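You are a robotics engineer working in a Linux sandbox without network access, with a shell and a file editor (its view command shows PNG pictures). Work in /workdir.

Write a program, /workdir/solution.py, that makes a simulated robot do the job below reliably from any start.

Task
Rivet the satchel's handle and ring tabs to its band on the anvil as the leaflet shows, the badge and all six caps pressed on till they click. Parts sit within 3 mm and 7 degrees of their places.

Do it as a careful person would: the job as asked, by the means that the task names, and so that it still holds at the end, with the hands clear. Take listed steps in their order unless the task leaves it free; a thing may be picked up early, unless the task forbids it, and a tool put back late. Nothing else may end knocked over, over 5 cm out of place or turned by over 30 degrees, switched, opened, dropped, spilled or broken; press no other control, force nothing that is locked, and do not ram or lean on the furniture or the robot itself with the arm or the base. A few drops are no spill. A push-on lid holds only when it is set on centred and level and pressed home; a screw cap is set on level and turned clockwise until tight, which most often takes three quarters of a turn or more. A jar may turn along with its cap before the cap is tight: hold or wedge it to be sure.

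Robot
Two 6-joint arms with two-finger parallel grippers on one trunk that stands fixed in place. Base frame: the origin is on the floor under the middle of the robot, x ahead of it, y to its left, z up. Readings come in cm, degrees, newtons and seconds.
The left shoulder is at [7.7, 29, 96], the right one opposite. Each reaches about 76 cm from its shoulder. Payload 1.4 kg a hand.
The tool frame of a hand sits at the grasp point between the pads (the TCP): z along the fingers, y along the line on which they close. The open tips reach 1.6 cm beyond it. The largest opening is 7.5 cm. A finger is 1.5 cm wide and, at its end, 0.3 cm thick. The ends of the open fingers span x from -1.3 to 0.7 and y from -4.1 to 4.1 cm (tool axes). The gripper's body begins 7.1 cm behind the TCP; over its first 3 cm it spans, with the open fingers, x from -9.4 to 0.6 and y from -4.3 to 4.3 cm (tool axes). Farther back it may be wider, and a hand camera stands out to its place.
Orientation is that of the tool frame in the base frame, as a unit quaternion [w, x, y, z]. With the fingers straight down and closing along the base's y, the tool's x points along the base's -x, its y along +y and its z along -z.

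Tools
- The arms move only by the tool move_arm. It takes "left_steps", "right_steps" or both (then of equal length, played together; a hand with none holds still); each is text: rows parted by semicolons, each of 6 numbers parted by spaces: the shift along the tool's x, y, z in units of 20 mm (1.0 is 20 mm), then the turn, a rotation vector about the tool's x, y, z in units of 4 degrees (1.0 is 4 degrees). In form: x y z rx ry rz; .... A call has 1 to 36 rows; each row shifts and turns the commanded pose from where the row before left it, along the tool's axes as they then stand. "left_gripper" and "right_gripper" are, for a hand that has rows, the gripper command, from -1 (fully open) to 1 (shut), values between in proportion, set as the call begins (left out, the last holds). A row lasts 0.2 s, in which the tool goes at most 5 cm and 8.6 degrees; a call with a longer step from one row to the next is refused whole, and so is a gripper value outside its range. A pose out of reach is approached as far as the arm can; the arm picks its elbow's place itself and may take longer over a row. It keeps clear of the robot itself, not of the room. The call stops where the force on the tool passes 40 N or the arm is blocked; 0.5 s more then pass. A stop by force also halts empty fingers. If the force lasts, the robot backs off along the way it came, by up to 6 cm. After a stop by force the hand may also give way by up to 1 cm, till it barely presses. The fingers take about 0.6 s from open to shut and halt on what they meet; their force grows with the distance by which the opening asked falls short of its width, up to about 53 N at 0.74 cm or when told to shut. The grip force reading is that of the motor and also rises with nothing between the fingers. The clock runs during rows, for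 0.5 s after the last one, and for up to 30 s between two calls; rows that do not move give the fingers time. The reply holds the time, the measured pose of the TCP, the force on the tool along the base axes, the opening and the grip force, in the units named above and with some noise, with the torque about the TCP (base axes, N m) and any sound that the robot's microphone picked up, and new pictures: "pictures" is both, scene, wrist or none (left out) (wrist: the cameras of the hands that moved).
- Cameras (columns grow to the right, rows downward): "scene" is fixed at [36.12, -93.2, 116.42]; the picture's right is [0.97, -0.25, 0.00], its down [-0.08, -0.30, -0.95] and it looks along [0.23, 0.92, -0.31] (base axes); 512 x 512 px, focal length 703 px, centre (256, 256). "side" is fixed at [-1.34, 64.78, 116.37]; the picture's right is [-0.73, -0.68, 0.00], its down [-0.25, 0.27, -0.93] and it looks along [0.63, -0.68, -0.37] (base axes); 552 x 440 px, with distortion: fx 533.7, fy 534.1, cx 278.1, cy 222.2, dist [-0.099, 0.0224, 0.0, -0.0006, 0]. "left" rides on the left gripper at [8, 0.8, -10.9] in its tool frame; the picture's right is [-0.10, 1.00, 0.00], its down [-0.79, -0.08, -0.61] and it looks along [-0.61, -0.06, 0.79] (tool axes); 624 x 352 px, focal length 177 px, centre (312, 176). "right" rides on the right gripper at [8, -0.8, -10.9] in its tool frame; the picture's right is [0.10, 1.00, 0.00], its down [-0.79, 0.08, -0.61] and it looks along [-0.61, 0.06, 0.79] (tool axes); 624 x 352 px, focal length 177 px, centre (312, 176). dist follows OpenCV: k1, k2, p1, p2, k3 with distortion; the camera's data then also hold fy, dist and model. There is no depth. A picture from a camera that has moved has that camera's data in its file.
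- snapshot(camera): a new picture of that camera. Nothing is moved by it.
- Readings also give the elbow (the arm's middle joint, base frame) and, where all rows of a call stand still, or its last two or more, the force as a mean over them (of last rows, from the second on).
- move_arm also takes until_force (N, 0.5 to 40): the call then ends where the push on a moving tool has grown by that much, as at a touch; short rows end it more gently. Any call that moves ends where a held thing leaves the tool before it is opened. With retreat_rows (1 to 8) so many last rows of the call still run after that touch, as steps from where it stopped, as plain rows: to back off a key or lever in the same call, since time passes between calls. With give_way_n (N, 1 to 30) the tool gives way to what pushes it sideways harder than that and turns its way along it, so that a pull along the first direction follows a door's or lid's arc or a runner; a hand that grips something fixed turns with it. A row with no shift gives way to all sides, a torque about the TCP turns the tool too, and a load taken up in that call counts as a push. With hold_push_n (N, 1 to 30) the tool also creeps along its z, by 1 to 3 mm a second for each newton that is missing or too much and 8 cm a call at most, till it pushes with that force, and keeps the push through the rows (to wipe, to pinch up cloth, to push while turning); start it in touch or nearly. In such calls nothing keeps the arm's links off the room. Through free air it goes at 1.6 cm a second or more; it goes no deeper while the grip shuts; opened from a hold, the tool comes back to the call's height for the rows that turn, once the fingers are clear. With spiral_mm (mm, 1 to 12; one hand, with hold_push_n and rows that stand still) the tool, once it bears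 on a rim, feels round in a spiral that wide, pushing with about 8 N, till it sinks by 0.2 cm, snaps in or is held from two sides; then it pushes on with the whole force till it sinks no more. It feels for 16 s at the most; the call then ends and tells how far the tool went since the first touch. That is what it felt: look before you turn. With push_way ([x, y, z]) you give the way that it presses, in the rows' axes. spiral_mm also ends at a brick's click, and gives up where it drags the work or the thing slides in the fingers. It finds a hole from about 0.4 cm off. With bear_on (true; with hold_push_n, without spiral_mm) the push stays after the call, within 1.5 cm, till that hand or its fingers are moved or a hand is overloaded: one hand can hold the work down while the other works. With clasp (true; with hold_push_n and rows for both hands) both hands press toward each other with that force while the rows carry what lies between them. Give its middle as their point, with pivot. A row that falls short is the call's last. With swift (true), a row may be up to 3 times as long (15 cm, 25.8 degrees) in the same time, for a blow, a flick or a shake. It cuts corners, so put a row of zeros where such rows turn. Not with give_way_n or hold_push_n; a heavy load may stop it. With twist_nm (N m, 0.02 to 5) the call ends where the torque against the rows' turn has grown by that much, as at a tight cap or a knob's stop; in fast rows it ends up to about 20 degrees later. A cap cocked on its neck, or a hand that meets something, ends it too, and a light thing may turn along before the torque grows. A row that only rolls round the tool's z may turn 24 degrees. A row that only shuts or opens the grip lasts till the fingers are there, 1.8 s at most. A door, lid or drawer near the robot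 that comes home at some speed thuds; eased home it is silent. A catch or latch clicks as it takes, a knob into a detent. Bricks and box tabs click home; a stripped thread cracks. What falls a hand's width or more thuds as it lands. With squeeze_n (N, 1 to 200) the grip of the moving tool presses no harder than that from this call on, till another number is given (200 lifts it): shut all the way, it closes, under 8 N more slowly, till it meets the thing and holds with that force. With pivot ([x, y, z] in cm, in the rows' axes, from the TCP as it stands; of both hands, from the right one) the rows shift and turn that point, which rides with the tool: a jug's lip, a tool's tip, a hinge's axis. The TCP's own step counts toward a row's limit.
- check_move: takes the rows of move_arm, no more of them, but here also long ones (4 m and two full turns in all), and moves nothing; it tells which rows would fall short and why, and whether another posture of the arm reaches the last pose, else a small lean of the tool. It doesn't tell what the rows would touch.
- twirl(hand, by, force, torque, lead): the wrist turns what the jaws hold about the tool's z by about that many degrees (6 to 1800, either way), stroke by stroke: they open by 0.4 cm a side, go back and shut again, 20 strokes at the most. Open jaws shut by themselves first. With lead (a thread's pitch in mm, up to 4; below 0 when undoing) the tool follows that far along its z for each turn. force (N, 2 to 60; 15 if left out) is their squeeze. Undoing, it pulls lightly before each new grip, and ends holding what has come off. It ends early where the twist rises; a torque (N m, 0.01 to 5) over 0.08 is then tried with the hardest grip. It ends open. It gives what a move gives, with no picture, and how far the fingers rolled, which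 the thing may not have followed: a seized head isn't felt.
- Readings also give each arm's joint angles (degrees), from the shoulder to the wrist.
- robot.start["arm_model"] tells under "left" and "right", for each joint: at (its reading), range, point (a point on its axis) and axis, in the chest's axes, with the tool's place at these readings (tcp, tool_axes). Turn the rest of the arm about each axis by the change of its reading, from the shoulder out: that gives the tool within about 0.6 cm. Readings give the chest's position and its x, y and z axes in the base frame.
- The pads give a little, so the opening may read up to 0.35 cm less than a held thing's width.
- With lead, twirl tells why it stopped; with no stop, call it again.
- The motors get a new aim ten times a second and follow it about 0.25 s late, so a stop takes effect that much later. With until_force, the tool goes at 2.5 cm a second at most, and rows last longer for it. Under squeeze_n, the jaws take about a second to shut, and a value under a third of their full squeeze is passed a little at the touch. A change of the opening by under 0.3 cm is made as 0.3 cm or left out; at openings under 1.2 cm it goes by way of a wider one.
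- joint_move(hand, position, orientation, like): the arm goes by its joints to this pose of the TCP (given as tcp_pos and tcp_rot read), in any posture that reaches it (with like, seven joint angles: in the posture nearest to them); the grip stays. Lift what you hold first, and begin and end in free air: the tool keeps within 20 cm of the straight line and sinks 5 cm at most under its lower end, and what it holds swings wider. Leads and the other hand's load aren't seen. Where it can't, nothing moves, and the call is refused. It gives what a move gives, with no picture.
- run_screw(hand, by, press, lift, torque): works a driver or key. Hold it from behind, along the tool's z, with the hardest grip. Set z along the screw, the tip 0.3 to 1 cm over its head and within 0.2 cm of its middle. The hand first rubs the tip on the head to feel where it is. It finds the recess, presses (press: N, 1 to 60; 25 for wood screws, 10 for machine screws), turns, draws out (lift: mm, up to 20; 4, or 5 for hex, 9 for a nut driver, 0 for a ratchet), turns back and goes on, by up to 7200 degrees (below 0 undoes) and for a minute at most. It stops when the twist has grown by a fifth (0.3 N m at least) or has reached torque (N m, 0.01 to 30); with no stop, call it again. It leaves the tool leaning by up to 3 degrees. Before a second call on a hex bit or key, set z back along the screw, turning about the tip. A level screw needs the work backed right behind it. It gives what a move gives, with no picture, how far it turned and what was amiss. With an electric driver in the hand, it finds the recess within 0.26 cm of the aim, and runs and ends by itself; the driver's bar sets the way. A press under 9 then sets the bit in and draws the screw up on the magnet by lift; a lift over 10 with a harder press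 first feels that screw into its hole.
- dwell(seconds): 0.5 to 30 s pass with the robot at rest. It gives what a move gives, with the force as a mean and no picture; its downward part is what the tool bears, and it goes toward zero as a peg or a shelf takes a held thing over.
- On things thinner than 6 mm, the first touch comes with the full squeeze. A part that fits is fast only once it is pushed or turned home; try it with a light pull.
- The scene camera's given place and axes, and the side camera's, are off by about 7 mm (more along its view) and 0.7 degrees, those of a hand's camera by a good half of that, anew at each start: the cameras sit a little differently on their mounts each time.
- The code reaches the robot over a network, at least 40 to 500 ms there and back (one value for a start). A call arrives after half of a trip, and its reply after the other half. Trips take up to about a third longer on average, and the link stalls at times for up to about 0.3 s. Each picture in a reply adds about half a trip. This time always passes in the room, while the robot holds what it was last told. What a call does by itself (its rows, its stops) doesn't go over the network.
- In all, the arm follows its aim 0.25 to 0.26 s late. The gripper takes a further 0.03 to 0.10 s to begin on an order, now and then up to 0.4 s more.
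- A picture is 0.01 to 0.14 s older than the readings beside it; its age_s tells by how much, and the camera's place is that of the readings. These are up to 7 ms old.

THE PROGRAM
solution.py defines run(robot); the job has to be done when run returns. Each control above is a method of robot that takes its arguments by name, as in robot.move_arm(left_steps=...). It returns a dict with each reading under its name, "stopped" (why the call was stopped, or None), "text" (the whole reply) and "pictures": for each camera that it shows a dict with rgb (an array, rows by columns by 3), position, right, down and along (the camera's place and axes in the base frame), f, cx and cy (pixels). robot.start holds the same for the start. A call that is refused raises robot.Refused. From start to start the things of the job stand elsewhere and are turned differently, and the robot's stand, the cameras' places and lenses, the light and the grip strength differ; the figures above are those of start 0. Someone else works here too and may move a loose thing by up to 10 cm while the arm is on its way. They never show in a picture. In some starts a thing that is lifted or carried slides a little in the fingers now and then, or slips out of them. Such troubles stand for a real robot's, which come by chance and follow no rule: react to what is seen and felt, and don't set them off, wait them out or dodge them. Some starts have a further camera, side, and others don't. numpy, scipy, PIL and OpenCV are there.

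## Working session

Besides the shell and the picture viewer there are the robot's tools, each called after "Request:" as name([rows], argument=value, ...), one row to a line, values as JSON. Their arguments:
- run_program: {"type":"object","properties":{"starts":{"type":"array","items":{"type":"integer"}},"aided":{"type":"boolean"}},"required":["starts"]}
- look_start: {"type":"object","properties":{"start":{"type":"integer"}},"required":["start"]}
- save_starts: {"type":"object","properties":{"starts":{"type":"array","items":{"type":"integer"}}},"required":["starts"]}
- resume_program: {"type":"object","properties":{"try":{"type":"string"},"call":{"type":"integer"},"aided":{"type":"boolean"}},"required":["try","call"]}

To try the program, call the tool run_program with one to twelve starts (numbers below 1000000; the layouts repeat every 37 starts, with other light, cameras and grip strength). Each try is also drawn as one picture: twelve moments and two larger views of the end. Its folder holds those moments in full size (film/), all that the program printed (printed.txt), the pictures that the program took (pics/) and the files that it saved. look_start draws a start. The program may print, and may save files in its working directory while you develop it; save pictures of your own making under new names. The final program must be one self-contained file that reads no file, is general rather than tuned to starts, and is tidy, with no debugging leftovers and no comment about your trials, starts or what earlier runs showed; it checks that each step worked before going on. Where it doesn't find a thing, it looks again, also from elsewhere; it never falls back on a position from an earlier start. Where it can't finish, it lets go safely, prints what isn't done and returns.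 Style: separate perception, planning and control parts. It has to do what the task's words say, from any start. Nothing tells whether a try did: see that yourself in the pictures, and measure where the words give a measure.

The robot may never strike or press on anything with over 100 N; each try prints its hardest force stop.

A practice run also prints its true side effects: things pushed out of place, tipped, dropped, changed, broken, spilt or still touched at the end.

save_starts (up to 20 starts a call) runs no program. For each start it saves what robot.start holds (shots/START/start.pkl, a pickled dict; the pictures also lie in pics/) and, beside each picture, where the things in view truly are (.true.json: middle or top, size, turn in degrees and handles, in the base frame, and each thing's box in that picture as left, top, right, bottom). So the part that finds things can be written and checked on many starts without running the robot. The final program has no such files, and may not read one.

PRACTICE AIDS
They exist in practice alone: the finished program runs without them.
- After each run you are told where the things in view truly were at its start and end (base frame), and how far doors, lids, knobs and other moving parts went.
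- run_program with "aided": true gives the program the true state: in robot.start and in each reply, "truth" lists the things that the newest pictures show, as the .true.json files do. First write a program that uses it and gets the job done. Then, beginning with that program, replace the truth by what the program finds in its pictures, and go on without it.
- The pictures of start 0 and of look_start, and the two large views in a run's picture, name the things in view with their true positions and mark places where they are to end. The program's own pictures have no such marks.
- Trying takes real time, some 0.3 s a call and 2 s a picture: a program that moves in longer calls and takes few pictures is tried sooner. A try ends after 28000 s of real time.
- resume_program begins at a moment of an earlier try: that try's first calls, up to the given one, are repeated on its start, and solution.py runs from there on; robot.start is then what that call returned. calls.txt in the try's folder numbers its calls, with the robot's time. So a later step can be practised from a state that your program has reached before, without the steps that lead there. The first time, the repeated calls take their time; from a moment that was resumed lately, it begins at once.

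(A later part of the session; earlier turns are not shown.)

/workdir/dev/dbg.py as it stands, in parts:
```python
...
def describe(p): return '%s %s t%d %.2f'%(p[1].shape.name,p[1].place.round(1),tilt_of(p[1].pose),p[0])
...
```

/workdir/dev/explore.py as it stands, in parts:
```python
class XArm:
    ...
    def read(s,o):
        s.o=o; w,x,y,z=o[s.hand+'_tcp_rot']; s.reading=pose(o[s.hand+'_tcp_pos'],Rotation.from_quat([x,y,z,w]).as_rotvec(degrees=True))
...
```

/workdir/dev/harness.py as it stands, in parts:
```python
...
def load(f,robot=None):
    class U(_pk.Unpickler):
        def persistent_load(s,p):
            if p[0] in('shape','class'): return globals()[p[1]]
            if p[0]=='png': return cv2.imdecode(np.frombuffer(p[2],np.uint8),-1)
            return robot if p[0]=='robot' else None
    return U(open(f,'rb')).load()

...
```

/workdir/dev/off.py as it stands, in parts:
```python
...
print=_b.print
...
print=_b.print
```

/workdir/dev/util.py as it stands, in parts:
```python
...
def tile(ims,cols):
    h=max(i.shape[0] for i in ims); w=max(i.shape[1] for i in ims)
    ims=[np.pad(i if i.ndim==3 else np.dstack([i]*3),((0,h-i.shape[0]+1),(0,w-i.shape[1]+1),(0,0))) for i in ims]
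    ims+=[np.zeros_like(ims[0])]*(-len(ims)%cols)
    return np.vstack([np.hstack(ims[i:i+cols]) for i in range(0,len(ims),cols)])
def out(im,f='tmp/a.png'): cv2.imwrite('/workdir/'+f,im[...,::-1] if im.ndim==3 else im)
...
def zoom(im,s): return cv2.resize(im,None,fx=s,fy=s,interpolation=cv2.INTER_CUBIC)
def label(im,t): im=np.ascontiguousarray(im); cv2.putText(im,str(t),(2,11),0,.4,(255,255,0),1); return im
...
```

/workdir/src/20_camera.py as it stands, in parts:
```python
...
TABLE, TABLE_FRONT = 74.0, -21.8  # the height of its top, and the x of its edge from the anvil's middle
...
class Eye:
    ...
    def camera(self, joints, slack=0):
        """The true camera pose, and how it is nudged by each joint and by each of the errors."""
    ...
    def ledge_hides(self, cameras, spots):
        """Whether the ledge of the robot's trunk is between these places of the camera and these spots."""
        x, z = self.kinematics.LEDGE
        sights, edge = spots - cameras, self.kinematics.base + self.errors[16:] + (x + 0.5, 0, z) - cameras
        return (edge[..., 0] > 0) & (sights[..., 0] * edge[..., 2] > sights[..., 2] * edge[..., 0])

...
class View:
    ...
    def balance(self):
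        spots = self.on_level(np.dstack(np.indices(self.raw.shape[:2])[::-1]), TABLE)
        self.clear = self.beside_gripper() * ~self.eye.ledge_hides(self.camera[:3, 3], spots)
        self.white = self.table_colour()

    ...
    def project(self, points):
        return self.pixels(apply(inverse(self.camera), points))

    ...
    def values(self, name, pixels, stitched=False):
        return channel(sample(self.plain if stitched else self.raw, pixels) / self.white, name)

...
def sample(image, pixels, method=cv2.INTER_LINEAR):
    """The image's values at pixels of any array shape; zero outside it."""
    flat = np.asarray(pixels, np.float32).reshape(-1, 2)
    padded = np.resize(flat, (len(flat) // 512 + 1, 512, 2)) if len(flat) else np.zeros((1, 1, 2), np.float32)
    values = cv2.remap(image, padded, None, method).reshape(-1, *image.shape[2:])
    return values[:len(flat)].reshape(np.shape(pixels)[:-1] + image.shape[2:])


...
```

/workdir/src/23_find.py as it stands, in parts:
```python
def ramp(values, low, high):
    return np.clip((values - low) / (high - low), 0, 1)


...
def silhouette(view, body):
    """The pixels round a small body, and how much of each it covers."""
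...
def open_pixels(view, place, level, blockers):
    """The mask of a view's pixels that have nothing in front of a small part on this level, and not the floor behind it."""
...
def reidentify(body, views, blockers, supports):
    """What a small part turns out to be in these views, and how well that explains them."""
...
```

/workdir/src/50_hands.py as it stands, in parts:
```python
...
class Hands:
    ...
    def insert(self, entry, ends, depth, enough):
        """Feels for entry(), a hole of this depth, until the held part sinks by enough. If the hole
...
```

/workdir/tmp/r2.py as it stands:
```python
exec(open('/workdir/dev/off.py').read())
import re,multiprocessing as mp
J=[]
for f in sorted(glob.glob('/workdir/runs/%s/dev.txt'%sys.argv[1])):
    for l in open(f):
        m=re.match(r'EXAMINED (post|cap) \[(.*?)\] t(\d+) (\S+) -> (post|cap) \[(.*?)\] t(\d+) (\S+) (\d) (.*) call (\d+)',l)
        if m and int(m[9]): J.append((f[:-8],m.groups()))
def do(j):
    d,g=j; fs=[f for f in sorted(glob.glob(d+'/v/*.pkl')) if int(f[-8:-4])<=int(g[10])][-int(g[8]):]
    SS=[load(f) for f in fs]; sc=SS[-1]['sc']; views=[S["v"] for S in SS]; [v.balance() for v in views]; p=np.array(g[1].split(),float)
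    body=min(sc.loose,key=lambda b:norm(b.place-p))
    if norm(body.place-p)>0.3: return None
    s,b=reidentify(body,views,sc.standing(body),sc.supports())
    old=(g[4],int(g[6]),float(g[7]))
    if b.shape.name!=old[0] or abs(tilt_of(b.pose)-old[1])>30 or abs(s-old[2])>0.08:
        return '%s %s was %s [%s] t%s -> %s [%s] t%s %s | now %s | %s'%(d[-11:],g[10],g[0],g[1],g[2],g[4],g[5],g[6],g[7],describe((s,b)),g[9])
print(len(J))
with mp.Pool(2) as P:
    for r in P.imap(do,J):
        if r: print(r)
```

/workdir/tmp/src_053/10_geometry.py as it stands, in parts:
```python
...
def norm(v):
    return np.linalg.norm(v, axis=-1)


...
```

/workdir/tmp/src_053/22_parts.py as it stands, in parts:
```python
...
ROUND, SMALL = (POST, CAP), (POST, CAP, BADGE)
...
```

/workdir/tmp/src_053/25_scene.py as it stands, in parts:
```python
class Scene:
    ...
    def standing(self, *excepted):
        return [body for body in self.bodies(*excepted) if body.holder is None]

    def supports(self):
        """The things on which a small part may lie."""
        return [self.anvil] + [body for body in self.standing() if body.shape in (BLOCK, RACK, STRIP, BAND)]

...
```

```bash
cd /workdir && cat tmp/e1.py; cat src/23_find.py
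```

```text
# views of an examine: RUN call x y z
exec(open('/workdir/dev/off.py').read())
ims=[]
args=sys.argv[1:]
for a in args:
    run,call,x,y,z=a.split(':'); p=np.array([x,y,z],float)
    fs=[f for f in sorted(glob.glob('/workdir/runs/%s/v/*.pkl'%run)) if int(f[-8:-4])<=int(call)][-3:]
    for f in fs:
        v=load(f)['v']; ims.append(label(facing(v,p,2.2,0.012),'%s %s'%(run[-2:],f[-8:-4])))
out(tile(ims,3))


def ramp(values, low, high):
    return np.clip((values - low) / (high - low), 0, 1)


# How much colours, given by their channels, look like a material, from 0 to 1.
MATERIALS = {
    "light": lambda c: ramp(c("grey"), 0, 1.1),
    "gold": lambda c: ramp(c("gold"), 0.08, 0.3),
    "brown": lambda c: ramp(c("gold"), -0.04, -0.15) * ramp(c("grey"), 0.75, 0.55) * ramp(c("red"), 0.03, 0.1),
    "orange": lambda c: ramp(c("red"), 0.16, 0.22) * ramp(c("grey"), 0.45, 0.65),
    "wood": lambda c: ramp(abs(c("red") - 0.13), 0.1, 0.04) * ramp(c("gold"), -0.15, -0.05),
    "green": lambda c: ramp(c("red"), 0.0, -0.12) * ramp(c("gold"), 0.05, 0.2),
    "grey": lambda c: ramp(abs(c("red")), 0.07, 0.03) * ramp(c("grey"), 0.5, 0.75),
}


class Plan:
    """Looks down on the table: the views are laid out on a level of the bench, in cells of a fixed size."""

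    def __init__(self, views, bench, screens=(), cell=0.2, low=(-27, -38), high=(30, 54)):
        self.views, self.bench, self.screens, self.cell, self.mosaics = views, bench, screens, cell, {}
        self.grid = np.stack(np.meshgrid(*(np.arange(a, b, cell) for a, b in zip(low, high))), -1)

    def mosaic(self, material, height):
        """How much each cell looks like the material. Near views count most, and those hardly in
        which a screen may hide the cell."""
        if (material, height) not in self.mosaics:
            points = apply(self.bench, np.dstack([self.grid, np.full(self.grid.shape[:2], height)]))
            total = weights = 0
            for view in self.views:
                pixels, trust = view.project(points), np.full_like(view.clear, 30)
                for body in self.screens:
                    for piece in body.shape.solids:
                        fill(trust, view.project(apply(body.pose, piece.corners)))
                weight = sample(view.clear * trust, pixels, cv2.INTER_NEAREST) * norm(points - view.camera[:3, 3]) ** -3.0
                total = total + weight * MATERIALS[material](functools.partial(channel, view.values("rgb", pixels)))
                weights = weights + weight
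            self.mosaics[material, height] = (total / np.maximum(weights, 1e-9)).astype(np.float32)
        return self.mosaics[material, height]

    def is_ours(self, place):
        """Whether a small part at this place belongs to the job, and not to the one beside it."""
        x, y, _ = apply(inverse(self.bench), place)
        return x > -23 and y < 33

    def peaks(self, material, height, least):
        """The places at this height that look more like the material than those round them, the best first."""
        likeness = cv2.GaussianBlur(self.mosaic(material, height), (0, 0), 0.8)
        tops = (likeness == cv2.dilate(likeness, np.ones((7, 7)))) & (likeness > least)
        cells = self.grid[tops][np.argsort(-likeness[tops])]
        return apply(self.bench, prism(cells, height))

    def kernel(self, yaw, inside, reach):
        """A patch turned by yaw that averages over the cells where inside(along, across) holds."""
        ticks = np.arange(-int(reach / self.cell), int(reach / self.cell) + 1) * self.cell
        turned = (ticks + 1j * ticks[:, None]) * np.exp(-1j * np.radians(yaw))
        patch = inside(turned.real, turned.imag).astype(np.float32)
        return patch / patch.sum()

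    def search(self, shape, level, count, known, stands=()):
        """The best (score, pose) pairs for a shape on this level, beside the known bodies and over the stands."""
        terms, yaws, reach = PATTERNS[shape]
        best, best_yaws = -np.inf, 0
        for yaw in yaws:
            scores = sum(weight * cv2.filter2D(self.mosaic(material, level + height), -1, self.kernel(yaw, inside, reach),
                                               borderType=cv2.BORDER_REPLICATE) for weight, material, height, inside in terms)
            best, best_yaws = np.maximum(best, scores), np.where(scores > best, yaw, best_yaws)
        taken = np.zeros(self.grid.shape[:2], np.uint8)
        for body in known:
            for piece in body.shape.solids:
                corners = apply(inverse(self.bench) @ body.pose, piece.corners)
                fill(taken, (corners[:, :2] - self.grid[0, 0]) / self.cell)
        best, found = best - cv2.dilate(taken, np.ones((9, 9))), []
        for stand in stands:
            best -= norm(self.grid - apply(inverse(self.bench), stand.place)[:2]) > stand.shape.radius
        for _ in range(count):
            cell = np.unravel_index(best.argmax(), best.shape)
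            found.append((best[cell], self.bench @ pose((*self.grid[cell], level), best_yaws[cell] * Z)))
            best[norm(self.grid - self.grid[cell]) < 2.5] = -np.inf
        return found


def box(half_length, half_width, x=0.0, y=0.0):
    return lambda along, across: (abs(along - x) < half_length) & (abs(across - y) < half_width)


def rim(inner, outer):
    return lambda along, across: box(*outer)(along, across) & ~box(*inner)(along, across)


def mirrored(inside):
    return lambda along, across: inside(abs(along), abs(across))


def round_posts(inner, outer):
    def inside(along, across):
        distance = np.hypot(abs(along[..., None] - POST_PLACES).min(-1), across)
        return (inner <= distance) & (distance < outer)
    return inside


# What each kind of thing looks like from above: its terms, each a weight, a material, a height
# and a region; the yaws at which it may stand; and how far the terms reach.
PATTERNS = {
    ANVIL: ([(1, "light", 2.6, box(13.5, 0.9)), (-2, "light", 0.8, rim((14.2, 1.3), (15, 2.9))),
             (1, "light", 0.8, rim((15.3, 3.3), (16.3, 4.3)))], np.arange(20, 161, 2), 17),
    BLOCK: ([(1, "wood", 1.2, box(5.8, 7.8)), (-1, "wood", 1.2, rim((6.3, 8.3), (8, 10)))], np.arange(0, 180, 3), 13),
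    BAND: ([(1, "orange", 0.3, box(14, 1.8)), (-1, "orange", 0.3, rim((14.4, 2.2), (15.6, 3.2)))],
           np.arange(-90, 90, 2), 16),
    STRIP: ([(-1, "light", 0.15, round_posts(0, 0.25)), (1, "light", 0.15, round_posts(0.45, 1.0)),
             (0.4, "grey", 0.15, box(13, 1.2)), (-0.3, "grey", 0.15, mirrored(box(8, 0.3, 0, 1.9)))],
            np.arange(-90, 90, 1.5), 14),
    HANDLE: ([(0.7, "brown", 0.3, mirrored(box(2.2, 1.0, 8.2))), (0.3, "brown", 4.6, box(2, 0.6)),
              (-0.7, "brown", 0.3, mirrored(lambda a, b: (a > 7) & rim((10.9, 1.5), (11.8, 2.4))(a, b)))],
             np.arange(0, 180, 3), 12.5),
    TAB: ([(0.6, "brown", 0.3, box(0.9, 0.9, 0.1)), (0.3, "gold", 2.7, box(0.2, 0.7, 1.6)),
           (0.3, "gold", 1.4, lambda a, b: box(0.2, 0.2, 1.6, 1.35)(a, abs(b))),
           (-0.6, "brown", 0.3, lambda a, b: (a < 0.8) & rim((1.2, 1.3), (1.8, 1.9))(a, b))], np.arange(0, 360, 10), 2.7),
    BADGE: ([(0.5, "green", 0.75, box(0.55, 0.25)), (0.5, "gold", 0.6, mirrored(box(0.3, 0.35, 1.4))),
             (-0.5, "gold", 0.6, rim((2.1, 1.1), (2.5, 1.7)))], np.arange(0, 180, 7.5), 3.1),
}


def refine(body, views, blockers=(), reaches=(3, 2, 1.5), fewest=8):
    """Fits the body's pose to its outlines; returns the share of them that was found in place."""
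    for reach in reaches:
        sightings = [trace(view, body, reach, blockers) for view in views]
        adjust(sightings, [body], tolerance=reach / 2.5)
    return match_of(sightings, fewest)


def refine_from(starts, body, views, blockers, spread, enough=0.75):
    """Fits the body's pose from each of the starts until one matches well; keeps the best."""
    best = (-1, None)
    for start in starts:
        body.pose = start
        body.expect(spread)
        best = max(best, (refine(body, views, blockers, (4, 3, 2, 1.5, 1.5)), body.pose), key=lambda pair: pair[0])
        if best[0] > enough:
            break
    body.pose = best[1]
    return best[0]


def likely_poses(body, views, blockers, poses, axes, count=3):
    """Yields those of the poses, each shifted by up to 1.2 cm along two axes, that suit the views best."""
    shifts = np.array(list(itertools.product(np.arange(-12, 13) / 10, repeat=2))) @ axes
    scores, shown = np.zeros((2, len(poses), len(shifts)))
    for view in views:
        placed = outer_frame(view, body)
        inward = inverse(view.camera) @ placed @ inverse(body.pose)
        offsets = shifts @ inward[:3, :3].T
        for look, points, _, normals in outline_samples(view, body, blockers, spacing=2 + body.shape.radius / 4):
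            steps = normals * np.maximum(0.06 * view.scale(apply(placed, points)), 1)[:, None]
            for k, each in enumerate(poses):
                pixels = view.pixels(apply(inward @ each, points) + offsets[:, None])
                inside, outside = (view.values(look.channel, pixels + k * steps, look.stitched) for k in (-1, 1))
                clear = sample(view.clear, pixels, cv2.INTER_NEAREST)
                scores[k] += np.sum(np.sqrt(ramp(contrast(look, inside, outside), 0.02, 0.3)) * clear, 1)
                shown[k] += clear.sum(1)
    scores = scores / np.maximum(shown, 0.7 * shown.max() + 1) - 0.03 * norm(shifts)
    for _ in range(count):
        k, j = np.unravel_index(scores.argmax(), scores.shape)
        scores[max(k - 2, 0):k + 3, norm(shifts - shifts[j]) < 0.35] = -np.inf
        yield shifted(poses[k], shifts[j])


def refit(body, match_at, poses, axes, views, blockers, doubt):
    """Fits the body's pose from where it was, or from a likely pose if that matches better by
    more than the doubt; returns the match."""
    start = body.pose
    fits = [(match_at(start), body.pose)]
    if fits[0][0] < 1 - doubt:
        body.pose = start
        fits += [(match_at(each), body.pose) for each in list(likely_poses(body, views[:2], blockers, poses, axes))]
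    match, body.pose = max(fits, key=lambda fit: fit[0] + doubt * (fit is fits[0]))
    body.fits = [round(float(f[0]), 2) for f in fits]  #D
    return match


def doubles(body, others):
    """Whether a post or cap has been fitted onto another brass part."""
    def overlaps(other):
        if other.shape in ROUND:
            return norm(other.middle - body.middle) < 0.6
        return other.shape in (TAB, BADGE) and other.shape.distance(apply(inverse(other.pose), [body.middle])) < 0.3

    return body.shape in ROUND and any(overlaps(other) for other in others if other is not body and other.holder is None)


def refind(body, views, blockers):
    """Fits the pose of a standing part anew, also if it has been nudged; returns how well that matches."""
    spins = body.shape in ROUND and tilt_of(body.pose) % 140 < 40
    sweep = 0 if spins else min(50 / body.shape.radius, 20)

    def match_at(start):
        body.pose = start
        body.expect((0.15, 0.15, 0.1 if body.shape in ROUND else 0.02, 0, 0, sweep / 6))
        match = refine(body, views, blockers, (4, 3, 2, 1.5)) * (not doubles(body, blockers))
        return min(match, 0.2 + least_match([trace(view, body, 1.5, blockers) for view in views], body))

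    poses = [nudged(body.pose, np.r_[0 * Z, turn * Z]) for turn in np.unique(np.linspace(-sweep, sweep, 15))]
    return refit(body, match_at, poses, np.array([X, Y]), views, blockers, 0.1)


PINCH = pose((0.1, 0, FINGER_END - 0.6))  # about where the pads hold a part


def track_shutting(body, view, blockers):
    """Fits the pose of a part that the fingers have just pushed into line, and that still stands."""
    if body.shape in ROUND:
        body.expect((0.1, 0.03, 0.06, 1, 2, 0))
    else:
        up = view.fingers[2, :3]
        ahead = unit(np.cross(Y, up))
        body.expect((0.1, 0.05, 0.01, 3 if body.shape in TALL else 0.3, 0.05, 1),
                    frame(PINCH[:3, 3], ahead, np.cross(up, ahead), up))
    refine(body, [view], blockers, (6, 4, 3, 2, 1.5) if body.shape in TALL else (3, 2, 1.5))


def track(body, view, blockers, first):
    """Fits the pose of a held part, also if it has turned between the fingers; it cannot have slid
    far from its first pose without dropping."""
    def slide():
        return apply(body.pose @ inverse(first), PINCH[:3, 3]) - PINCH[:3, 3]

    def match_at(start):
        body.pose = start
        body.expect((0.1, 0.03, 0.06, 1, 2, 0) if body.shape in ROUND else
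                    (0.04, 0.02, 0.02, 1.5 if body.shape in TALL else 0.3, 1.5, 0.3), None if body.shape in ROUND else PINCH)
        return refine(body, [view], blockers, (3, 2, 1.5)) - 0.3 * max(norm(slide()) - 0.3, 0)

    if body.shape in ROUND:
        start, match = body.pose, match_of([trace(view, body, 1.5, blockers)])
        body.fits = [round(float(match), 2), round(float(match_at(start)), 2)]  #D
        if match_at(start) < max(match + 0.3, 0.75):
            body.pose = start
        return
    turns = np.linspace(-1, 1, 21) * min(130 / body.shape.radius, 30)
    poses = [PINCH @ pose(turn=turn * Y) @ inverse(PINCH) @ shifted(body.pose, -slide()) for turn in turns]
    refit(body, match_at, poses, 0.6 * np.array([X, Z]), [view], blockers, 0.25)


def best_views(views, place, blockers, count, radius=0.55):
    """The views that show most of a small thing at this place, and largest."""
    probes = place + radius * np.array([X, -X, Y, -Y, Z, 0 * Z])
    merits = [np.mean(view.shows(probes) & ~hidden(view, probes, blockers)) ** 3 * view.scale(place)
              if view.shows(place) else 0 for view in views]
    return [views[i] for i in np.argsort(merits)[::-1][:count] if merits[i] > 0.3 * max(merits)]


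BORE_PROBES = np.array([prism(circle(0.42), 0), prism(circle(0.1), 0)])


def silhouette(view, body):
    """The pixels round a small body, and how much of each it covers."""
    middle = apply(body.pose, body.shape.middle)
    half = int(min(1.25 * view.scale(middle) * norm(view.rays(view.project(middle))) + 3, 60))
    corner = np.round(view.project(middle)) - half
    drawn = np.zeros((8 * half, 8 * half), np.uint8)
    for piece in body.shape.solids:
        fill(drawn, (view.project(apply(body.pose, piece.corners)) - corner + 0.5) * 4 - 0.5, 255)
    drawn = cv2.resize(drawn.astype(np.float32) / 255, None, None, 0.25, 0.25, cv2.INTER_AREA)
    return np.dstack(np.meshgrid(*[np.arange(2 * half)] * 2)) + corner, cv2.GaussianBlur(drawn, (0, 0), 0.8)


def bore_shows(view, cap):
    """How well a view should show a cap's bore, from 0 to 1."""
    facing = -unit(view.camera[:3, 3] - cap.place) @ cap.pose[:3, 2]
    return ramp(facing, 0.3, 0.55) * ramp(view.scale(cap.place), 6, 12) * view.shows(apply(cap.pose, BORE_PROBES)).all()


def bore_darkness(view, cap, shift):
    """How much darker than most of the rim round it a cap's bore is."""
    rim, bore = view.values("grey", view.project(apply(cap.pose, BORE_PROBES)) + shift)
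    return 1 - bore.min() / max(np.percentile(rim, 20), 0.05)


def open_pixels(view, place, level, blockers):
    """The mask of a view's pixels that have nothing in front of a small part on this level, and not the floor behind it."""
    pixels = np.argwhere(view.clear)[:, ::-1]
    pixels = pixels[norm(pixels - view.project(place)) < 2.5 * view.scale(place)]
    pixels = pixels[apply(inverse(view.eye.bench), view.on_level(pixels, TABLE))[:, 0] > TABLE_FRONT]
    mask, origin, rays = np.zeros_like(view.clear), view.camera[:3, 3], unit(view.rays(pixels))
    if len(pixels):
        depths = np.minimum(norm(place - origin) - 0.3, (level + 0.3 - origin[2]) / np.minimum(rays[:, 2], -1e-3))
        mask[pixels[:, 1], pixels[:, 0]] = ~hidden(view, origin + rays * depths[:, None], blockers, 0.06)
    return mask


def gold_match(body, masks, play=0.25):
    """How well a gold body explains the gold round it, from about 1 down, in views that are given
    with the masks of their open pixels; each view may be off by the play."""
    misfit = total = 1e-6
    evidence = 0
    for view, mask in masks.items():
        pixels, drawn = silhouette(view, body)
        near, shift = cv2.dilate(drawn, np.ones((5, 5))) > 0.02, np.zeros(2)
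        limit = play * view.scale(body.place)
        for step in (1, 1, 0):
            usable = sample(mask, pixels + shift) * near
            gold = ramp(view.values("gold", pixels + shift), 0.05, 0.43)
            seen, modelled = (np.tensordot(usable * each + 1e-9, pixels) / np.sum(usable * each + 1e-9)
                              for each in (gold, drawn))
            shift = np.clip(shift + step * (seen - modelled), -limit, limit)
        misfit, total = misfit + np.sum(usable * (gold - drawn) ** 2), total + np.sum(usable * drawn ** 2)
        sharpness = body.shape is CAP and bore_shows(view, body)
        if sharpness:
            evidence += sharpness * np.clip(0.6 * (bore_darkness(view, body, shift) - 0.1 - 0.16 * sharpness), -0.08, 0.12)
    return 1 - misfit / total + np.clip(evidence, -0.15, 0.15)


# Each way that a post or cap can rest: the turn of its axis from upright, the height of its
# origin, and the point of its axis that looks like its middle.
RESTS = [(POST, 0, 0.0, 0.45), (POST, 106, 0.53, 0.5), (CAP, 0, 0.0, 0.45), (CAP, 90, 0.6, 0.45),
         (CAP, 180, 0.95, 0.45)]


def identify(place, level, views, blockers, rests=RESTS):
    """The post or cap, resting on this level, that best explains the gold at this place."""
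    best, masks = (-np.inf, None), {view: open_pixels(view, place, level, blockers) for view in views}
    for shape, tilt, height, middle in rests:
        options = []
        for yaw in np.arange(0, 360, 22.5) if tilt % 180 else [0]:
            guess = pose(turn=yaw * Z) @ pose(turn=tilt * Y)
            guess[:3, 3] = *(place - middle * guess[:3, 2])[:2], level + height
            options.append(Body(shape, guess, (1, 1, 0.03, 0, 0, 20 * (tilt % 180 > 0))))
        body = max(options, key=lambda option: gold_match(option, masks))
        refine(body, views, blockers, (2, 1.5, 1.5))
        best = max(best, (gold_match(body, masks) - 0.015 * (tilt > 0), body), key=lambda pair: pair[0])
    return best


def badge_likeness(badge, views):
    """How green a badge's face is and how brassy its back, in the views that show them; from 0 to 1."""
    total, weights = 0, 0.01
    for view in views:
        facing = unit(view.camera[:3, 3] - badge.middle) @ badge.pose[:3, 2]
        probes = apply(badge.pose, prism(circle(1, count=8) * (0.6, 0.2), 0.56 * (facing > 0)))
        colours = functools.partial(channel, view.values("rgb", view.project(probes)))
        green, gold = MATERIALS["green"](colours), MATERIALS["gold"](colours)
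        total += facing ** 2 * np.mean(green if facing > 0 else gold * (1 - green))
        weights += facing ** 2
    return total / weights


def identify_badge(flat, views, blockers):
    """The badge, on its pins, its edge or its face, that best explains the views over this level pose."""
    views, options = best_views(views, flat[:3, 3] + 0.5 * Z, blockers, 5), [(0, flat)]
    for roll in (19, -19, 90, -90, 180) if len(views) > 1 else ():
        badge = Body(OUTLINED_BADGE, flat)
        starts = [flat @ shifted(resting(BADGE, pose(turn=roll * X)), rise * Z) for rise in (0, 0.45)]
        match = refine_from(starts, badge, views, blockers, (1, 1, 0.3, 8, 8, 8), 0.88)
        options.append((match + 0.7 * badge_likeness(badge, views) - 0.55, badge.pose))
        print('     roll', roll, badge.place, 'tilt %.0f match %.2f like %.2f' % (tilt_of(badge.pose), match, badge_likeness(badge, views)))  #D
    score, best = max(options, key=lambda pair: pair[0])
    return score, Body(BADGE, best @ pose(turn=180 * (best[2, 1] < 0) * Z))  # always rolled the same way round


def reidentify(body, views, blockers, supports):
    """What a small part turns out to be in these views, and how well that explains them."""
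    lowest, under = apply(body.pose, body.shape.corners)[:, 2].min(), level_at(body.middle, supports)
    level = under if -0.1 < lowest - under < 0.7 else lowest
    if body.shape is BADGE:
        return identify_badge(pose((*body.middle[:2], level), heading(body.pose[:3, 0]) * Z), views, blockers)
    return identify(triangulate(views, np.r_[apply(body.pose, 0.45 * Z)[:2], level + 0.45]), level, views, blockers)


def level_at(place, supports):
    """The height of the top of whatever lies under this place."""
    level = TABLE
    for body in supports:
        inward = inverse(body.pose)
        for piece in body.shape.solids:
            start, end = apply(inward, [(*place[:2], TABLE + 10), (*place[:2], TABLE)])
            level = max(level, TABLE + 10 * (1 - piece.crossed(start, end[None], 0)[0]))
    return TABLE + ANVIL_PLATE if abs(level - TABLE - 0.58) < 0.05 else level


def find_rivets(plan, supports, blockers, known):
    """The posts and caps that the plan shows besides the known ones; the surest first."""
    options = []
    for height in (0, 1.0, 2.1, 2.85):
        for place in plan.peaks("gold", height + 0.45, 0.22):
            levels = (level_at(place + step, supports) for step in 0.45 * np.array([0 * X, X, -X, Y, -Y]))
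            level = next((level for level in levels if abs(level - TABLE - height) < 0.45), None)
            place[2] = (level or 0) + 0.45
            if level is None or not plan.is_ours(place) or any(
                    body.shape.distance(apply(inverse(body.pose), [place])) < 0.35 for body in (*known, *blockers)):
                continue
            seeing = best_views(plan.views, place, blockers, 6)
            if len(seeing) > 1:
                place = triangulate(seeing, place)
                if np.percentile([view.values("gold", view.project(place)) for view in seeing], 30) > 0.14:
                    options.append(identify(place, level, seeing, blockers))
    found = []
    for score, body in sorted(options, key=lambda pair: -pair[0]):
        if score > 0.45 and all(norm((body.middle - other.middle)[:2]) > 0.95 for other in (*known, *found)):
            body.certainty = score
            found.append(body)
    print('rivets', [describe((b.certainty, b)) for b in found])  #D
    return found


def triangulate(views, place):
    """Moves a place on its level to the middle of the gold that the views show round it."""
    ticks = np.linspace(-0.8, 0.8, 17)
    around = np.dstack([*np.meshgrid(ticks, ticks), np.zeros((17, 17))]).reshape(-1, 3)
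    for _ in range(2):
        gold = np.mean([np.clip(view.values("gold", view.project(place + around)), 0, 0.4)
                        for view in views], 0)
        weight = np.maximum(gold - 0.5 * gold.max(), 0) + 1e-9
        place = place + weight @ around / weight.sum()
    return place
```

```bash
cd /workdir && cat > tmp/c2.py <<'E'
exec(open('/workdir/dev/off.py').read())
ims=[]
for call in (360,549):
    fs=[f for f in sorted(glob.glob('/workdir/runs/053_start107/v/*.pkl')) if int(f[-8:-4])<=call][-3:]
    p=np.array([21.3,7.4,74.45])
    for f in fs:
        S=load(f); v=S['v']; v.balance(); sc=S['sc']
        m=open_pixels(v,p,74,[b for b in sc.standing() if b.shape not in ROUND])
        c=v.project(p).astype(int); raw=v.raw.copy(); raw[m==0]=(raw[m==0]*0.6+[0,0,90]).astype(np.uint8)
        raw=np.pad(raw,((60,60),(60,60),(0,0)))
        ims.append(label(zoom(raw[c[1]+10:c[1]+110,c[0]+10:c[0]+110],4),'%s hides %s'%(f[-8:-4],v.eye.ledge_hides(v.camera[:3,3],p-2*X))))
out(tile(ims,3))
E
python3 tmp/c2.py
```

```text
(no output)
```

View /workdir/tmp/a.png

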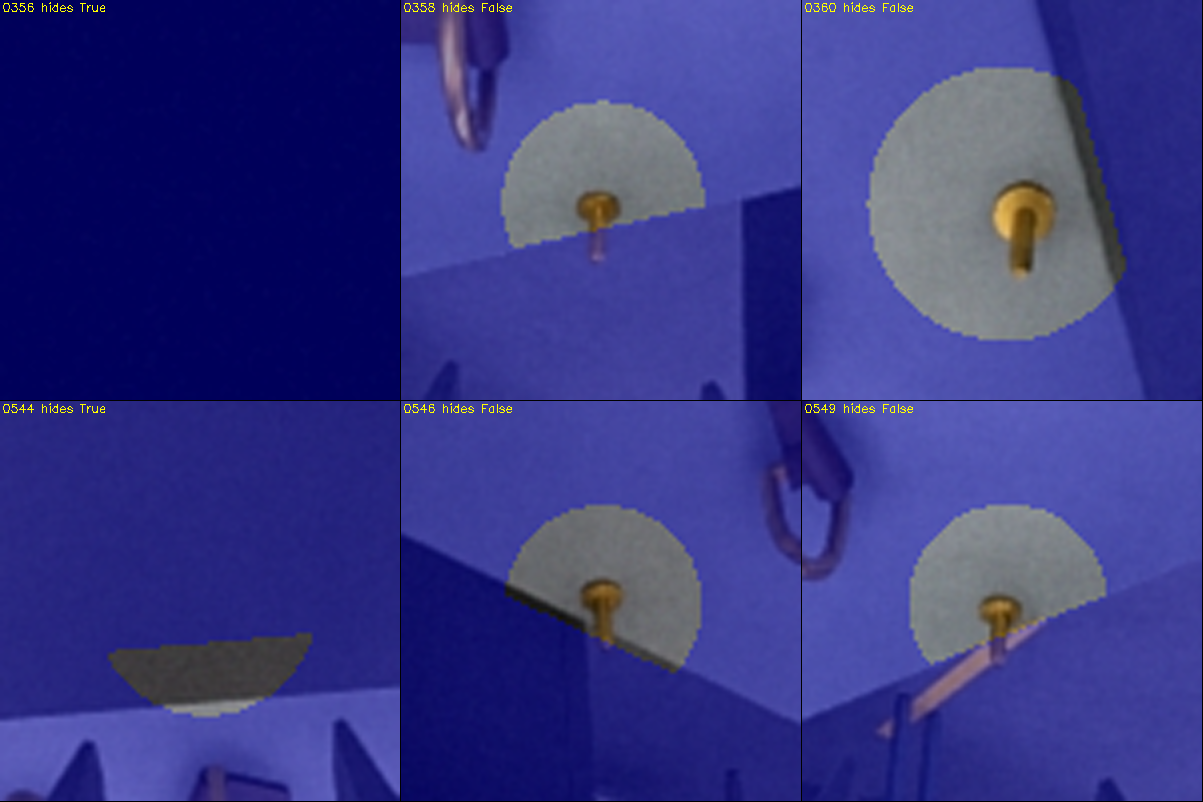

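```bash
cd /workdir && python3 - <<'E'
import sys; sys.path.insert(0,'/workdir/dev'); from sub import sub
sub('23',"[:, 0] > TABLE_FRONT]","[:, 0] > TABLE_FRONT + 0.4]")
sub('20',"(x + 0.5, 0, z)","(x + 0.8, 0, z)")
E
python3 tmp/r2.py '053_start107' 2>&1 | grep '\[21'; cat src/10_geometry.py | sed -n 95,177p
```

```text
53_start107 360 was post [21.2  7.6 74. ] t0 -> post [21.1  7.8 74.1] t0 0.62 | now post [21.1  7.8 74.1] t0 0.89 | None
53_start107 438 was post [21.1  7.3 74. ] t0 -> post [21.3  7.5 74. ] t0 0.25 | now post [21.3  7.5 74. ] t0 0.62 | None
53_start107 549 was post [21.3  7.5 74. ] t0 -> post [21.3  7.5 74. ] t0 0.32 | now post [21.3  7.4 74. ] t0 0.65 | None
53_start107 657 was post [21.2  7.5 74.1] t0 -> post [21.3  7.4 74. ] t0 0.33 | now post [21.3  7.4 74. ] t0 0.64 | None
53_start107 764 was post [21.3  7.4 74. ] t0 -> post [21.3  7.5 74. ] t0 0.28 | now post [21.4  7.5 74. ] t0 0.62 | None
53_start107 871 was post [21.3  7.4 74. ] t0 -> post [21.3  7.4 74. ] t0 0.31 | now post [21.3  7.4 74. ] t0 0.64 | None
53_start107 971 was post [21.3  7.4 74. ] t0 -> post [21.3  7.4 74. ] t0 0.32 | now post [21.3  7.4 74. ] t0 0.64 | None
53_start107 1091 was post [21.3  7.5 74. ] t0 -> post [21.3  7.5 74. ] t0 0.29 | now post [21.3  7.5 74. ] t0 0.62 | None
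    return result


def twist_between(start, end):
    """The twist that nudges start to end."""
    return np.r_[end[:3, 3] - start[:3, 3], turn_of(end @ inverse(start))]


def levelled(matrix, like):
    """The pose with the height and the tilt of another."""
    return nudged(like, twist_between(like, matrix) * [1, 1, 0, 0, 0, 1])


def pointing(place, yaw, tilt=0.0, lean=0.0):
    """A tool pose with the fingers down, tilted towards the heading yaw and leaning sideways."""
    return pose(place, yaw * Z) @ pose(turn=-lean * X) @ pose(turn=(180 - tilt) * Y)


class Kinematics:
    """The joints of one arm, as its readings describe them."""

    LIMITS = np.array([[-148, 173], [-88, 118], [14, 175], [-88, 88], [2, 178], [-118, 118]])
    SHOULDER, UPPER_ARM, FOREARM, WRIST, FLANGE = 2.0, 26.4, (24.5, 6.0), 7.4, (4.4, 16.63)
    LEDGE = (9.5, -10.3)  # the x and z of its edge, from the arm's base

    def __init__(self, hand, chest):
        self.sign = 1 if hand == "right" else -1
        self.base = np.asarray(chest) + [6.0, -30.0 * self.sign, 0]

    def chain(self, joints):
        """The tool's pose, and each joint's axis and a point on it."""
        links = [((0, 0, 0), self.sign * Z, 0), (self.SHOULDER * X, Y, 0),
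                 (self.UPPER_ARM * Z, Y, 90), ((self.FOREARM[0], 0, self.FOREARM[1]), Y, 90),
                 (-self.WRIST * Z, -self.sign * X, 90), ((0, 0, 0), -self.sign * Z, 0)]
        link, axes, points = pose(self.base), [], []
        for (offset, axis, zero), angle in zip(links, joints):
            link = link @ pose(offset, axis * (angle - zero))
            axes.append(link[:3, :3] @ axis)
            points.append(link[:3, 3])
        tool = link @ pose((-self.FLANGE[0], 0, -self.FLANGE[1]), 180 * Y)
        return tool, np.array(axes), np.array(points)

    def tool(self, joints):
        return self.chain(joints)[0]

    def joints(self, tool):
        """The joint angles for one or many tool poses; with the arm stretched out if too far."""
        x, _, z, place = np.moveaxis(tool[..., :3, :], -1, 0)
        wrist = place - self.FLANGE[0] * x - self.FLANGE[1] * z - self.base
        swing = np.arctan2(wrist[..., 1], wrist[..., 0])
        out = np.stack([np.cos(swing), np.sin(swing), 0 * swing], -1)
        pitch = np.arctan2(dot(z, out), z[..., 2]) % (2 * np.pi)
        lean = np.arcsin(np.clip(z[..., 1] * out[..., 0] - z[..., 0] * out[..., 1], -1, 1))
        back = np.cos(pitch)[..., None] * out - np.sin(pitch)[..., None] * Z
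        roll = np.arctan2(dot(np.cross(back, x), z), dot(back, x))
        u = dot(wrist, out) - self.SHOULDER - self.WRIST * np.sin(pitch)
        v = wrist[..., 2] - self.WRIST * np.cos(pitch)
        a, b = self.UPPER_ARM, np.hypot(*self.FOREARM)
        bend = np.arccos(np.clip((u * u + v * v - a * a - b * b) / (2 * a * b), -1, 1))
        lift = np.arctan2(u, v) - np.arctan2(b * np.sin(bend), a + b * np.cos(bend))
        elbow = bend + np.arctan2(self.FOREARM[1], self.FOREARM[0])
        return np.degrees(np.stack([self.sign * swing, lift, elbow, pitch - lift - elbow,
                                    np.pi / 2 - self.sign * lean, self.sign * roll], -1))

    def margins(self, joints):
        """How far each joint is from its limits."""
        return np.minimum(joints - self.LIMITS[:, 0], self.LIMITS[:, 1] - joints)

    def trunk_gap(self, tool):
        """How far the camera, the gripper and the fingers are from the ledge at the trunk's front."""
        balls = np.array([(8.8, -0.8 * self.sign, -12.2, 1), (-4.2, 0, -8.3, 1), (-1, 0, -1.4, 1)])
        beyond = balls @ tool[..., [0, 2], :].swapaxes(-1, -2) - self.base[[0, 2]] - self.LEDGE
        return np.min(norm(np.maximum(beyond, 0)) + np.minimum(beyond.max(-1), 0) - [2, 8.3, 3.6], -1)

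    def loads(self, joints):
        """The torque of the arm's own weight on each joint, in N m."""
        tool, axes, points = self.chain(joints)
        masses = np.array([0, 1.2, 1.0, 0.45, 0.4, 0.7])
        centres = np.array([points[0], points[1:3].mean(0), points[2:4].mean(0), points[3],
                            points[4], points[4] + 7 * tool[:3, 2]])
        beyond = np.triu(np.ones((6, 6))) * masses
        levers = beyond @ centres - beyond.sum(1)[:, None] * points
        return 0.0981 * (axes[:, 1] * levers[:, 0] - axes[:, 0] * levers[:, 1])
```

```bash
cd /workdir && cat > tmp/c3.py <<'E'
exec(open('/workdir/dev/off.py').read())
for call in (549,):
    fs=[f for f in sorted(glob.glob('/workdir/runs/053_start107/v/*.pkl')) if int(f[-8:-4])<=call][-3:]
    SS=[load(f) for f in fs]; V=[S['v'] for S in SS]; sc=SS[-1]['sc']
    for v in V: v.balance()
    body=min(sc.loose,key=lambda b:norm(b.place-[21.3,7.5,74]))
    for sub_ in ([0,1,2],[1,2],[0],[1],[2]):
        s,b=reidentify(body,[V[i] for i in sub_],sc.standing(body),sc.supports()); print(sub_,describe((s,b)))
    s,b=reidentify(body,V,sc.standing(body),sc.supports())
    ims=[]
    for v in V:
        m=open_pixels(v,b.place+0.45*Z,74,sc.standing(body)); px,dr=silhouette(v,b)
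        ims+= [cv2.resize(np.dstack([sample(m,px)*255,dr*255,ramp(v.values('gold',px),.05,.43)*255]).astype(np.uint8),(300,300),interpolation=0)]
        print(v.camera[:3,3],v.white)
    out(tile(ims,3))
E
python3 tmp/c3.py
```

```text
[0, 1, 2] post [21.3  7.4 74. ] t0 0.65
[1, 2] post [21.3  7.4 74. ] t0 0.65
[0] post [21.2  7.1 74. ] t0 0.00
[1] post [21.1  7.3 74. ] t0 0.78
[2] post [20.7  8.1 74. ] t0 0.82
[12.98  8.2  88.9 ] [153. 154. 158.]
[32.92 17.87 86.18] [121. 122. 126.]
[33.22 -2.89 85.04] [146. 152. 157.]
```

```bash
cd /workdir && cat src/24_scene.py src/25_scene.py src/26_survey.py
```

```text
def fit_fingers(eye, views):
    """Finds where the fingers are in the camera's axes, from their dark outlines."""
    fingers = Body(None, np.eye(4), [0.4] * 3 + [0.25] * 3)
    fingers.holder = eye
    for reach in (10, 6, 3, 2, 1.5):
        sightings = []
        for view in views:
            view.clear = np.ones_like(view.clear)
            fingers.shape = Shape("fingers", [Piece(solid, DARK) for solid in finger_solids(view.opening)[:4]])
            sightings.append(trace(view, fingers, reach))
            sightings[-1].noise = np.where(sightings[-1].points[:, 2] > -3, sightings[-1].noise, np.inf)
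        adjust(sightings, [fingers], tolerance=reach / 2.5)
    eye.grip = eye.grip @ fingers.pose
    for view in views:
        view.update()
        view.balance()


class Scene:
    """What is known to be where: fixtures, loose parts, and the parts already in their places."""

    def __init__(self):
        self.anvil = None
        self.fixtures, self.loose, self.placed = [], [], []
        self.hints = []  # places where a missing part may be
        self.ghosts = {}  # small parts that a close look has not borne out, with their scores

    @property
    def bench(self):
        """The frame of the table: under the anvil's middle, x away from the front edge, y along the anvil."""
        return self.anvil.pose @ pose(turn=-90 * Z)

    def bodies(self, *excepted):
        return [body for body in self.fixtures + self.loose + self.placed if body not in excepted]

    def standing(self, *excepted):
        return [body for body in self.bodies(*excepted) if body.holder is None]

    def supports(self):
        """The things on which a small part may lie."""
        return [self.anvil] + [body for body in self.standing() if body.shape in (BLOCK, RACK, STRIP, BAND)]

    def top(self):
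        """The height that nothing on the table reaches, also if a large part has gone astray."""
        return max(TABLE + (8 if self.lacks_tall() else 4), *(body.top for body in self.standing()))

    def lacks_tall(self):
        return any(self.missing(shape) for shape in (HANDLE, STRIP, BAND))

    def count(self, *shapes):
        return sum(body.shape in shapes for body in self.loose + self.placed)

    def missing(self, shape):
        return max(LARGE_PARTS.get(shape, [len(POST_PLACES)])[0] - self.count(shape), 0)

    def complete(self):
        return not any(self.missing(shape) for shape in (*LARGE_PARTS, *ROUND))

    def doubtful(self):
        """The small parts that need a close look: a fallen badge, the caps, and all but the clear, upright posts."""
        return [body for body in self.loose if body.certainty < (
            0.8 if body.shape is POST and tilt_of(body.pose) < 35 and self.count(POST) <= len(POST_PLACES) else np.inf)]

    def forget(self, body):
        for bodies in (self.loose, self.placed):
            if body in bodies:
                bodies.remove(body)

    def on_anvil(self, along=0.0, height=0.0, yaw=0.0):
        return self.anvil.pose @ pose((along, 0, ANVIL_TOP + height), yaw * Z)


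class Watch:
    """The views of one approach, fitted together with everything that they show."""

    def __init__(self, scene, unsure=()):
        self.scene, self.views, self.sightings = scene, [], []
        self.free = scene.standing(scene.anvil, *unsure)
        for body in self.free:
            body.expect((0.12, 0.12, 0, 0, 0, 0 if body.shape in ROUND else 0.4))

    def add(self, view):
        blockers = self.scene.bodies()
        shown = [self.scene.anvil] + [
            body for body in self.free if body.holder is None and (
                body.shape.radius > 5 or view.shows(body.place) and view.scale(body.place) > 5.5)]
        self.views.append(view)
        for reach in (3, 2, 1.5):
            fresh = [trace(view, body, reach, blockers) for body in shown]
            fresh = [s for s in fresh if np.isfinite(s.noise).sum() > max(0.4 * len(s.points), 2)]
            shown = [sighting.body for sighting in fresh]
            seen = [body for body in self.free if any(s.body is body for s in self.sightings + fresh)]
            adjust(self.sightings + fresh, seen, self.views, tolerance=reach / 2.5)
        self.sightings += fresh
        for body in seen:
            if body not in self.scene.placed:
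                body.pose = body.guess
        return view


FLAT = (1, 1, 0, 0, 0, 4)  # the spread of a thing that stands on a known level

# How many there are of each of the larger parts, and the levels on which to look for them,
# each with the thing that can hold a part there.
ON_TABLE, ON_BLOCK, ON_RACK = (0, None), (BLOCK_TOP, BLOCK), (RACK_TOP, RACK)
LARGE_PARTS = {BAND: (1, [ON_RACK, ON_TABLE, ON_BLOCK]), STRIP: (1, [ON_RACK, ON_TABLE, ON_BLOCK]),
               HANDLE: (1, [ON_TABLE]), BADGE: (1, [(STAND_TOP, STAND), ON_TABLE, (ANVIL_TOP + 0.45, BAND)]),
               TAB: (2, [ON_TABLE, ON_BLOCK])}

# The least sum of pattern score and outline match at which a thing counts as found.
MERITS = {ANVIL: 1.0, BLOCK: 1.2, BAND: 1.3, STRIP: 1.0, HANDLE: 1.0, BADGE: 1.3, TAB: 1.1}


def find_large(plan, shape, levels, scene):
    """The thing of this shape that the plan shows best, besides the known ones; None if there is none."""
    for level, holder in levels:
        stands = [body for body in scene.fixtures + scene.placed if body.shape is holder]
        if holder in (BLOCK, BAND) and not stands:
            continue
        known = [body for body in scene.standing(*scene.fixtures) if body.top > TABLE + level + 0.1]
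        merits = {}
        for score, guess in plan.search(shape, level, 3, known, stands):
            if score > 0.2 and (shape is not BADGE or plan.is_ours(guess[:3, 3])):
                if shape is BADGE and holder is not STAND:
                    score, body = identify_badge(guess, plan.views, scene.bodies())
                    merits[body], body.certainty = MERITS[BADGE] + score - 0.45, score
                else:
                    body = Body(shape, guess, FLAT)
                    merits[body] = score + refine(body, plan.views, scene.bodies(), (4, 3, 2), 8 + shape.radius ** 2)
        print('  cand', shape.name, level, [(b.place[:2].round(), round(float(m), 2)) for b, m in merits.items()])  #D
        if merits and max(merits.values()) > MERITS[shape]:
            return max(merits, key=merits.get)
        scene.hints += [body.place for body in merits if merits[body] > MERITS[shape] - 0.15]
    return None


def find_stand(body, views, scene):
    """Adds the rack or stand on which a part was found, if it is not known yet."""
    shape, height, sides = {BADGE: (STAND, STAND_TOP, [0]), BAND: (RACK, RACK_TOP, [-3.25, 3.25])}[body.shape]
    if body.place[2] > TABLE + 1 and all(other.shape is not shape for other in scene.fixtures):
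        stands = [Body(shape, body.pose @ pose((0, side, -height)), FLAT) for side in sides]
        scene.fixtures.append(max(stands, key=lambda stand: refine(stand, views, scene.bodies(), (4, 3, 2))))


def find_missing_parts(scene, plan):
    for shape, (_, levels) in LARGE_PARTS.items():
        for _ in range(scene.missing(shape)):
            for body in filter(None, [find_large(plan, shape, levels, scene)]):
                scene.loose.append(body)
                if shape in (BADGE, BAND):
                    find_stand(body, plan.views, scene)


def find_missing_rivets(scene, plan):
    missing = scene.missing(POST) + scene.missing(CAP)
    if missing:
        known = [body for body in (*scene.standing(), *scene.ghosts) if body.shape in ROUND]
        blockers = [body for body in scene.standing() if body.shape not in ROUND]
        scene.loose += find_rivets(plan, scene.supports(), blockers, known)[:missing]


def calibrate_on(bodies, views, blockers, reaches, marks=(), spots=()):
    """Fits the eyes' errors, the views and the bodies together."""
    eyes = list({view.eye: 0 for view in views})
    for reach in reaches:
        outlines = [trace(view, body, reach, blockers, noise=1) for view in views for body in bodies
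                    if body.shape.radius > 5 or view.shows(body.place) and view.scale(body.place) > 6]
        adjust([*spots, *outlines], [*bodies, *marks], views, eyes, tolerance=reach / 3)


def read_scene(views):
    """Calibrates the eyes on the views of a first survey, and finds the larger things on the table."""
    scene = Scene()
    for eye in {view.eye: 0 for view in views}:
        fit_fingers(eye, [view for view in views if view.eye is eye])
    marks, spots = calibrate_on_spots(views)
    scene.anvil = find_large(Plan(views, pose(TABLE * Z), (), 0.25, (22, -36), (76, 42)), ANVIL, [ON_TABLE], scene)
    if scene.anvil is None:
        raise Trouble("the anvil is not to be seen")
    scene.fixtures.append(scene.anvil)
    for view in views:
        view.eye.bench = scene.bench
        view.balance()
    calibrate_on([scene.anvil], views, [], (3, 2, 1.5), marks, spots)
    plan = Plan(views, scene.bench, [scene.anvil])
    scene.fixtures += filter(None, [find_large(plan, BLOCK, [ON_TABLE], scene)])
    find_missing_parts(scene, plan)
    calibrate_on([body for body in scene.bodies() if body.shape.radius > 5 and body.shape is not RACK],
                 views, scene.bodies(), (2, 1.5), marks, spots)
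    for body in scene.loose:
        refine(body, views, scene.bodies(), (2, 1.5))
    return scene


def recalibrate(scene, views):
    """Improves the eyes' errors with everything that has been found since the first survey."""
    bodies = [body for body in scene.bodies() if body.shape not in (RACK, STAND) and tilt_of(body.pose) < 5]
    for body in bodies:
        body.expect((1, 1, 0, 0, 0, 0 if body.shape in ROUND else 4))
    calibrate_on(bodies, views, scene.bodies(), (2, 1.5))


# How far a part that was put in its place may be from there: across, up and tilted.
LEEWAY = {POST: (0.25, 0.3, 8.5), CAP: (0.25, 0.2, 14), BADGE: (0.27, 0.15, 8), TAB: (0.25, 0.3, 7),
          STRIP: (0.5, 0.55, 8), BAND: (0.4, 0.45, 6), HANDLE: (0.4, 0.45, 6)}
YAW_LEEWAY = 4.5


def measure(body, home, views, blockers):
    """Fits the pose of a part that should be at home; tells whether it is there at all."""
    tilt = {POST: 15, CAP: 10, BADGE: 10, TAB: 5}.get(body.shape, 3)
    spread = (0.3, 0.3, 0.1 if body.shape is POST else 0.3, tilt, tilt, 0 if body.shape in ROUND else tilt)
    match = refine_from([shifted(home, height * Z) for height in (0, 0.5, 1.0)], body, views, blockers, spread, 0.6)
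    body.match = match  #D
    doubtful = body.shape is BADGE or body.shape is POST and not sits_well(body, home, [0 * Z])
    return match > (0.62 if body.shape is BADGE else 0.5 if doubtful else 0.33)


def sits_well(body, home, ends):
    """Whether a part is near enough to its home, also at these ends of it."""
    across, up, tilt = LEEWAY[body.shape]
    misses = apply(body.pose, ends) - apply(home, ends)
    return (norm(misses[:, :2]).max() < across and misses[:, 2].max() < up and tilt_of(body.pose) < tilt
            and (body.shape in ROUND or abs(twist_between(home, body.pose)[5]) < YAW_LEEWAY))


def measure_level(body, home, views, blockers):
    """Fits the pose of a part that is known to have the height and tilt of its home, if it shows well."""
    body.pose = levelled(body.pose, home)
    body.expect((0.2, 0.2, 0, 0, 0, 0 if body.shape in ROUND else 2))
    if refine(body, views, blockers, (2, 1.5)) < 0.35:
        body.pose = body.guess


def measure_swivel(body, home, views, blockers):
    """Fits the pose of a part that is fast at the origin of its home; returns how far it is turned
    from that, or infinity if it is not to be seen."""
    starts = [home @ pose(turn=yaw * Z) for yaw in (0, -10, 10, -20, 20, -32, 32, -45, 45)]
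    match = refine_from(starts, body, views, blockers, (0.1, 0.1, 0.1, 2, 2, 5), 0.8)
    body.match = match  #D
    return abs(twist_between(home, body.pose)[5]) if match > 0.33 else np.inf


def gleams(post, views):
    """Whether the upper half of a standing post is gold in all the views that show it well."""
    shaft = post.place + np.outer(np.linspace(0.65, 1.25, 5), Z)
    for view in views:
        if view.shows(shaft).all() and view.scale(post.place) > 8:
            asides = np.outer(np.linspace(-0.25, 0.25, 11), unit(np.cross(post.place - view.camera[:3, 3], Z)))
            print('  gleam %.2f' % view.values("gold", view.project(shaft + asides[:, None])).mean(1).max(), end='')  #D
            if view.values("gold", view.project(shaft + asides[:, None])).mean(1).max() < 0.2:
                return False
    return True
```

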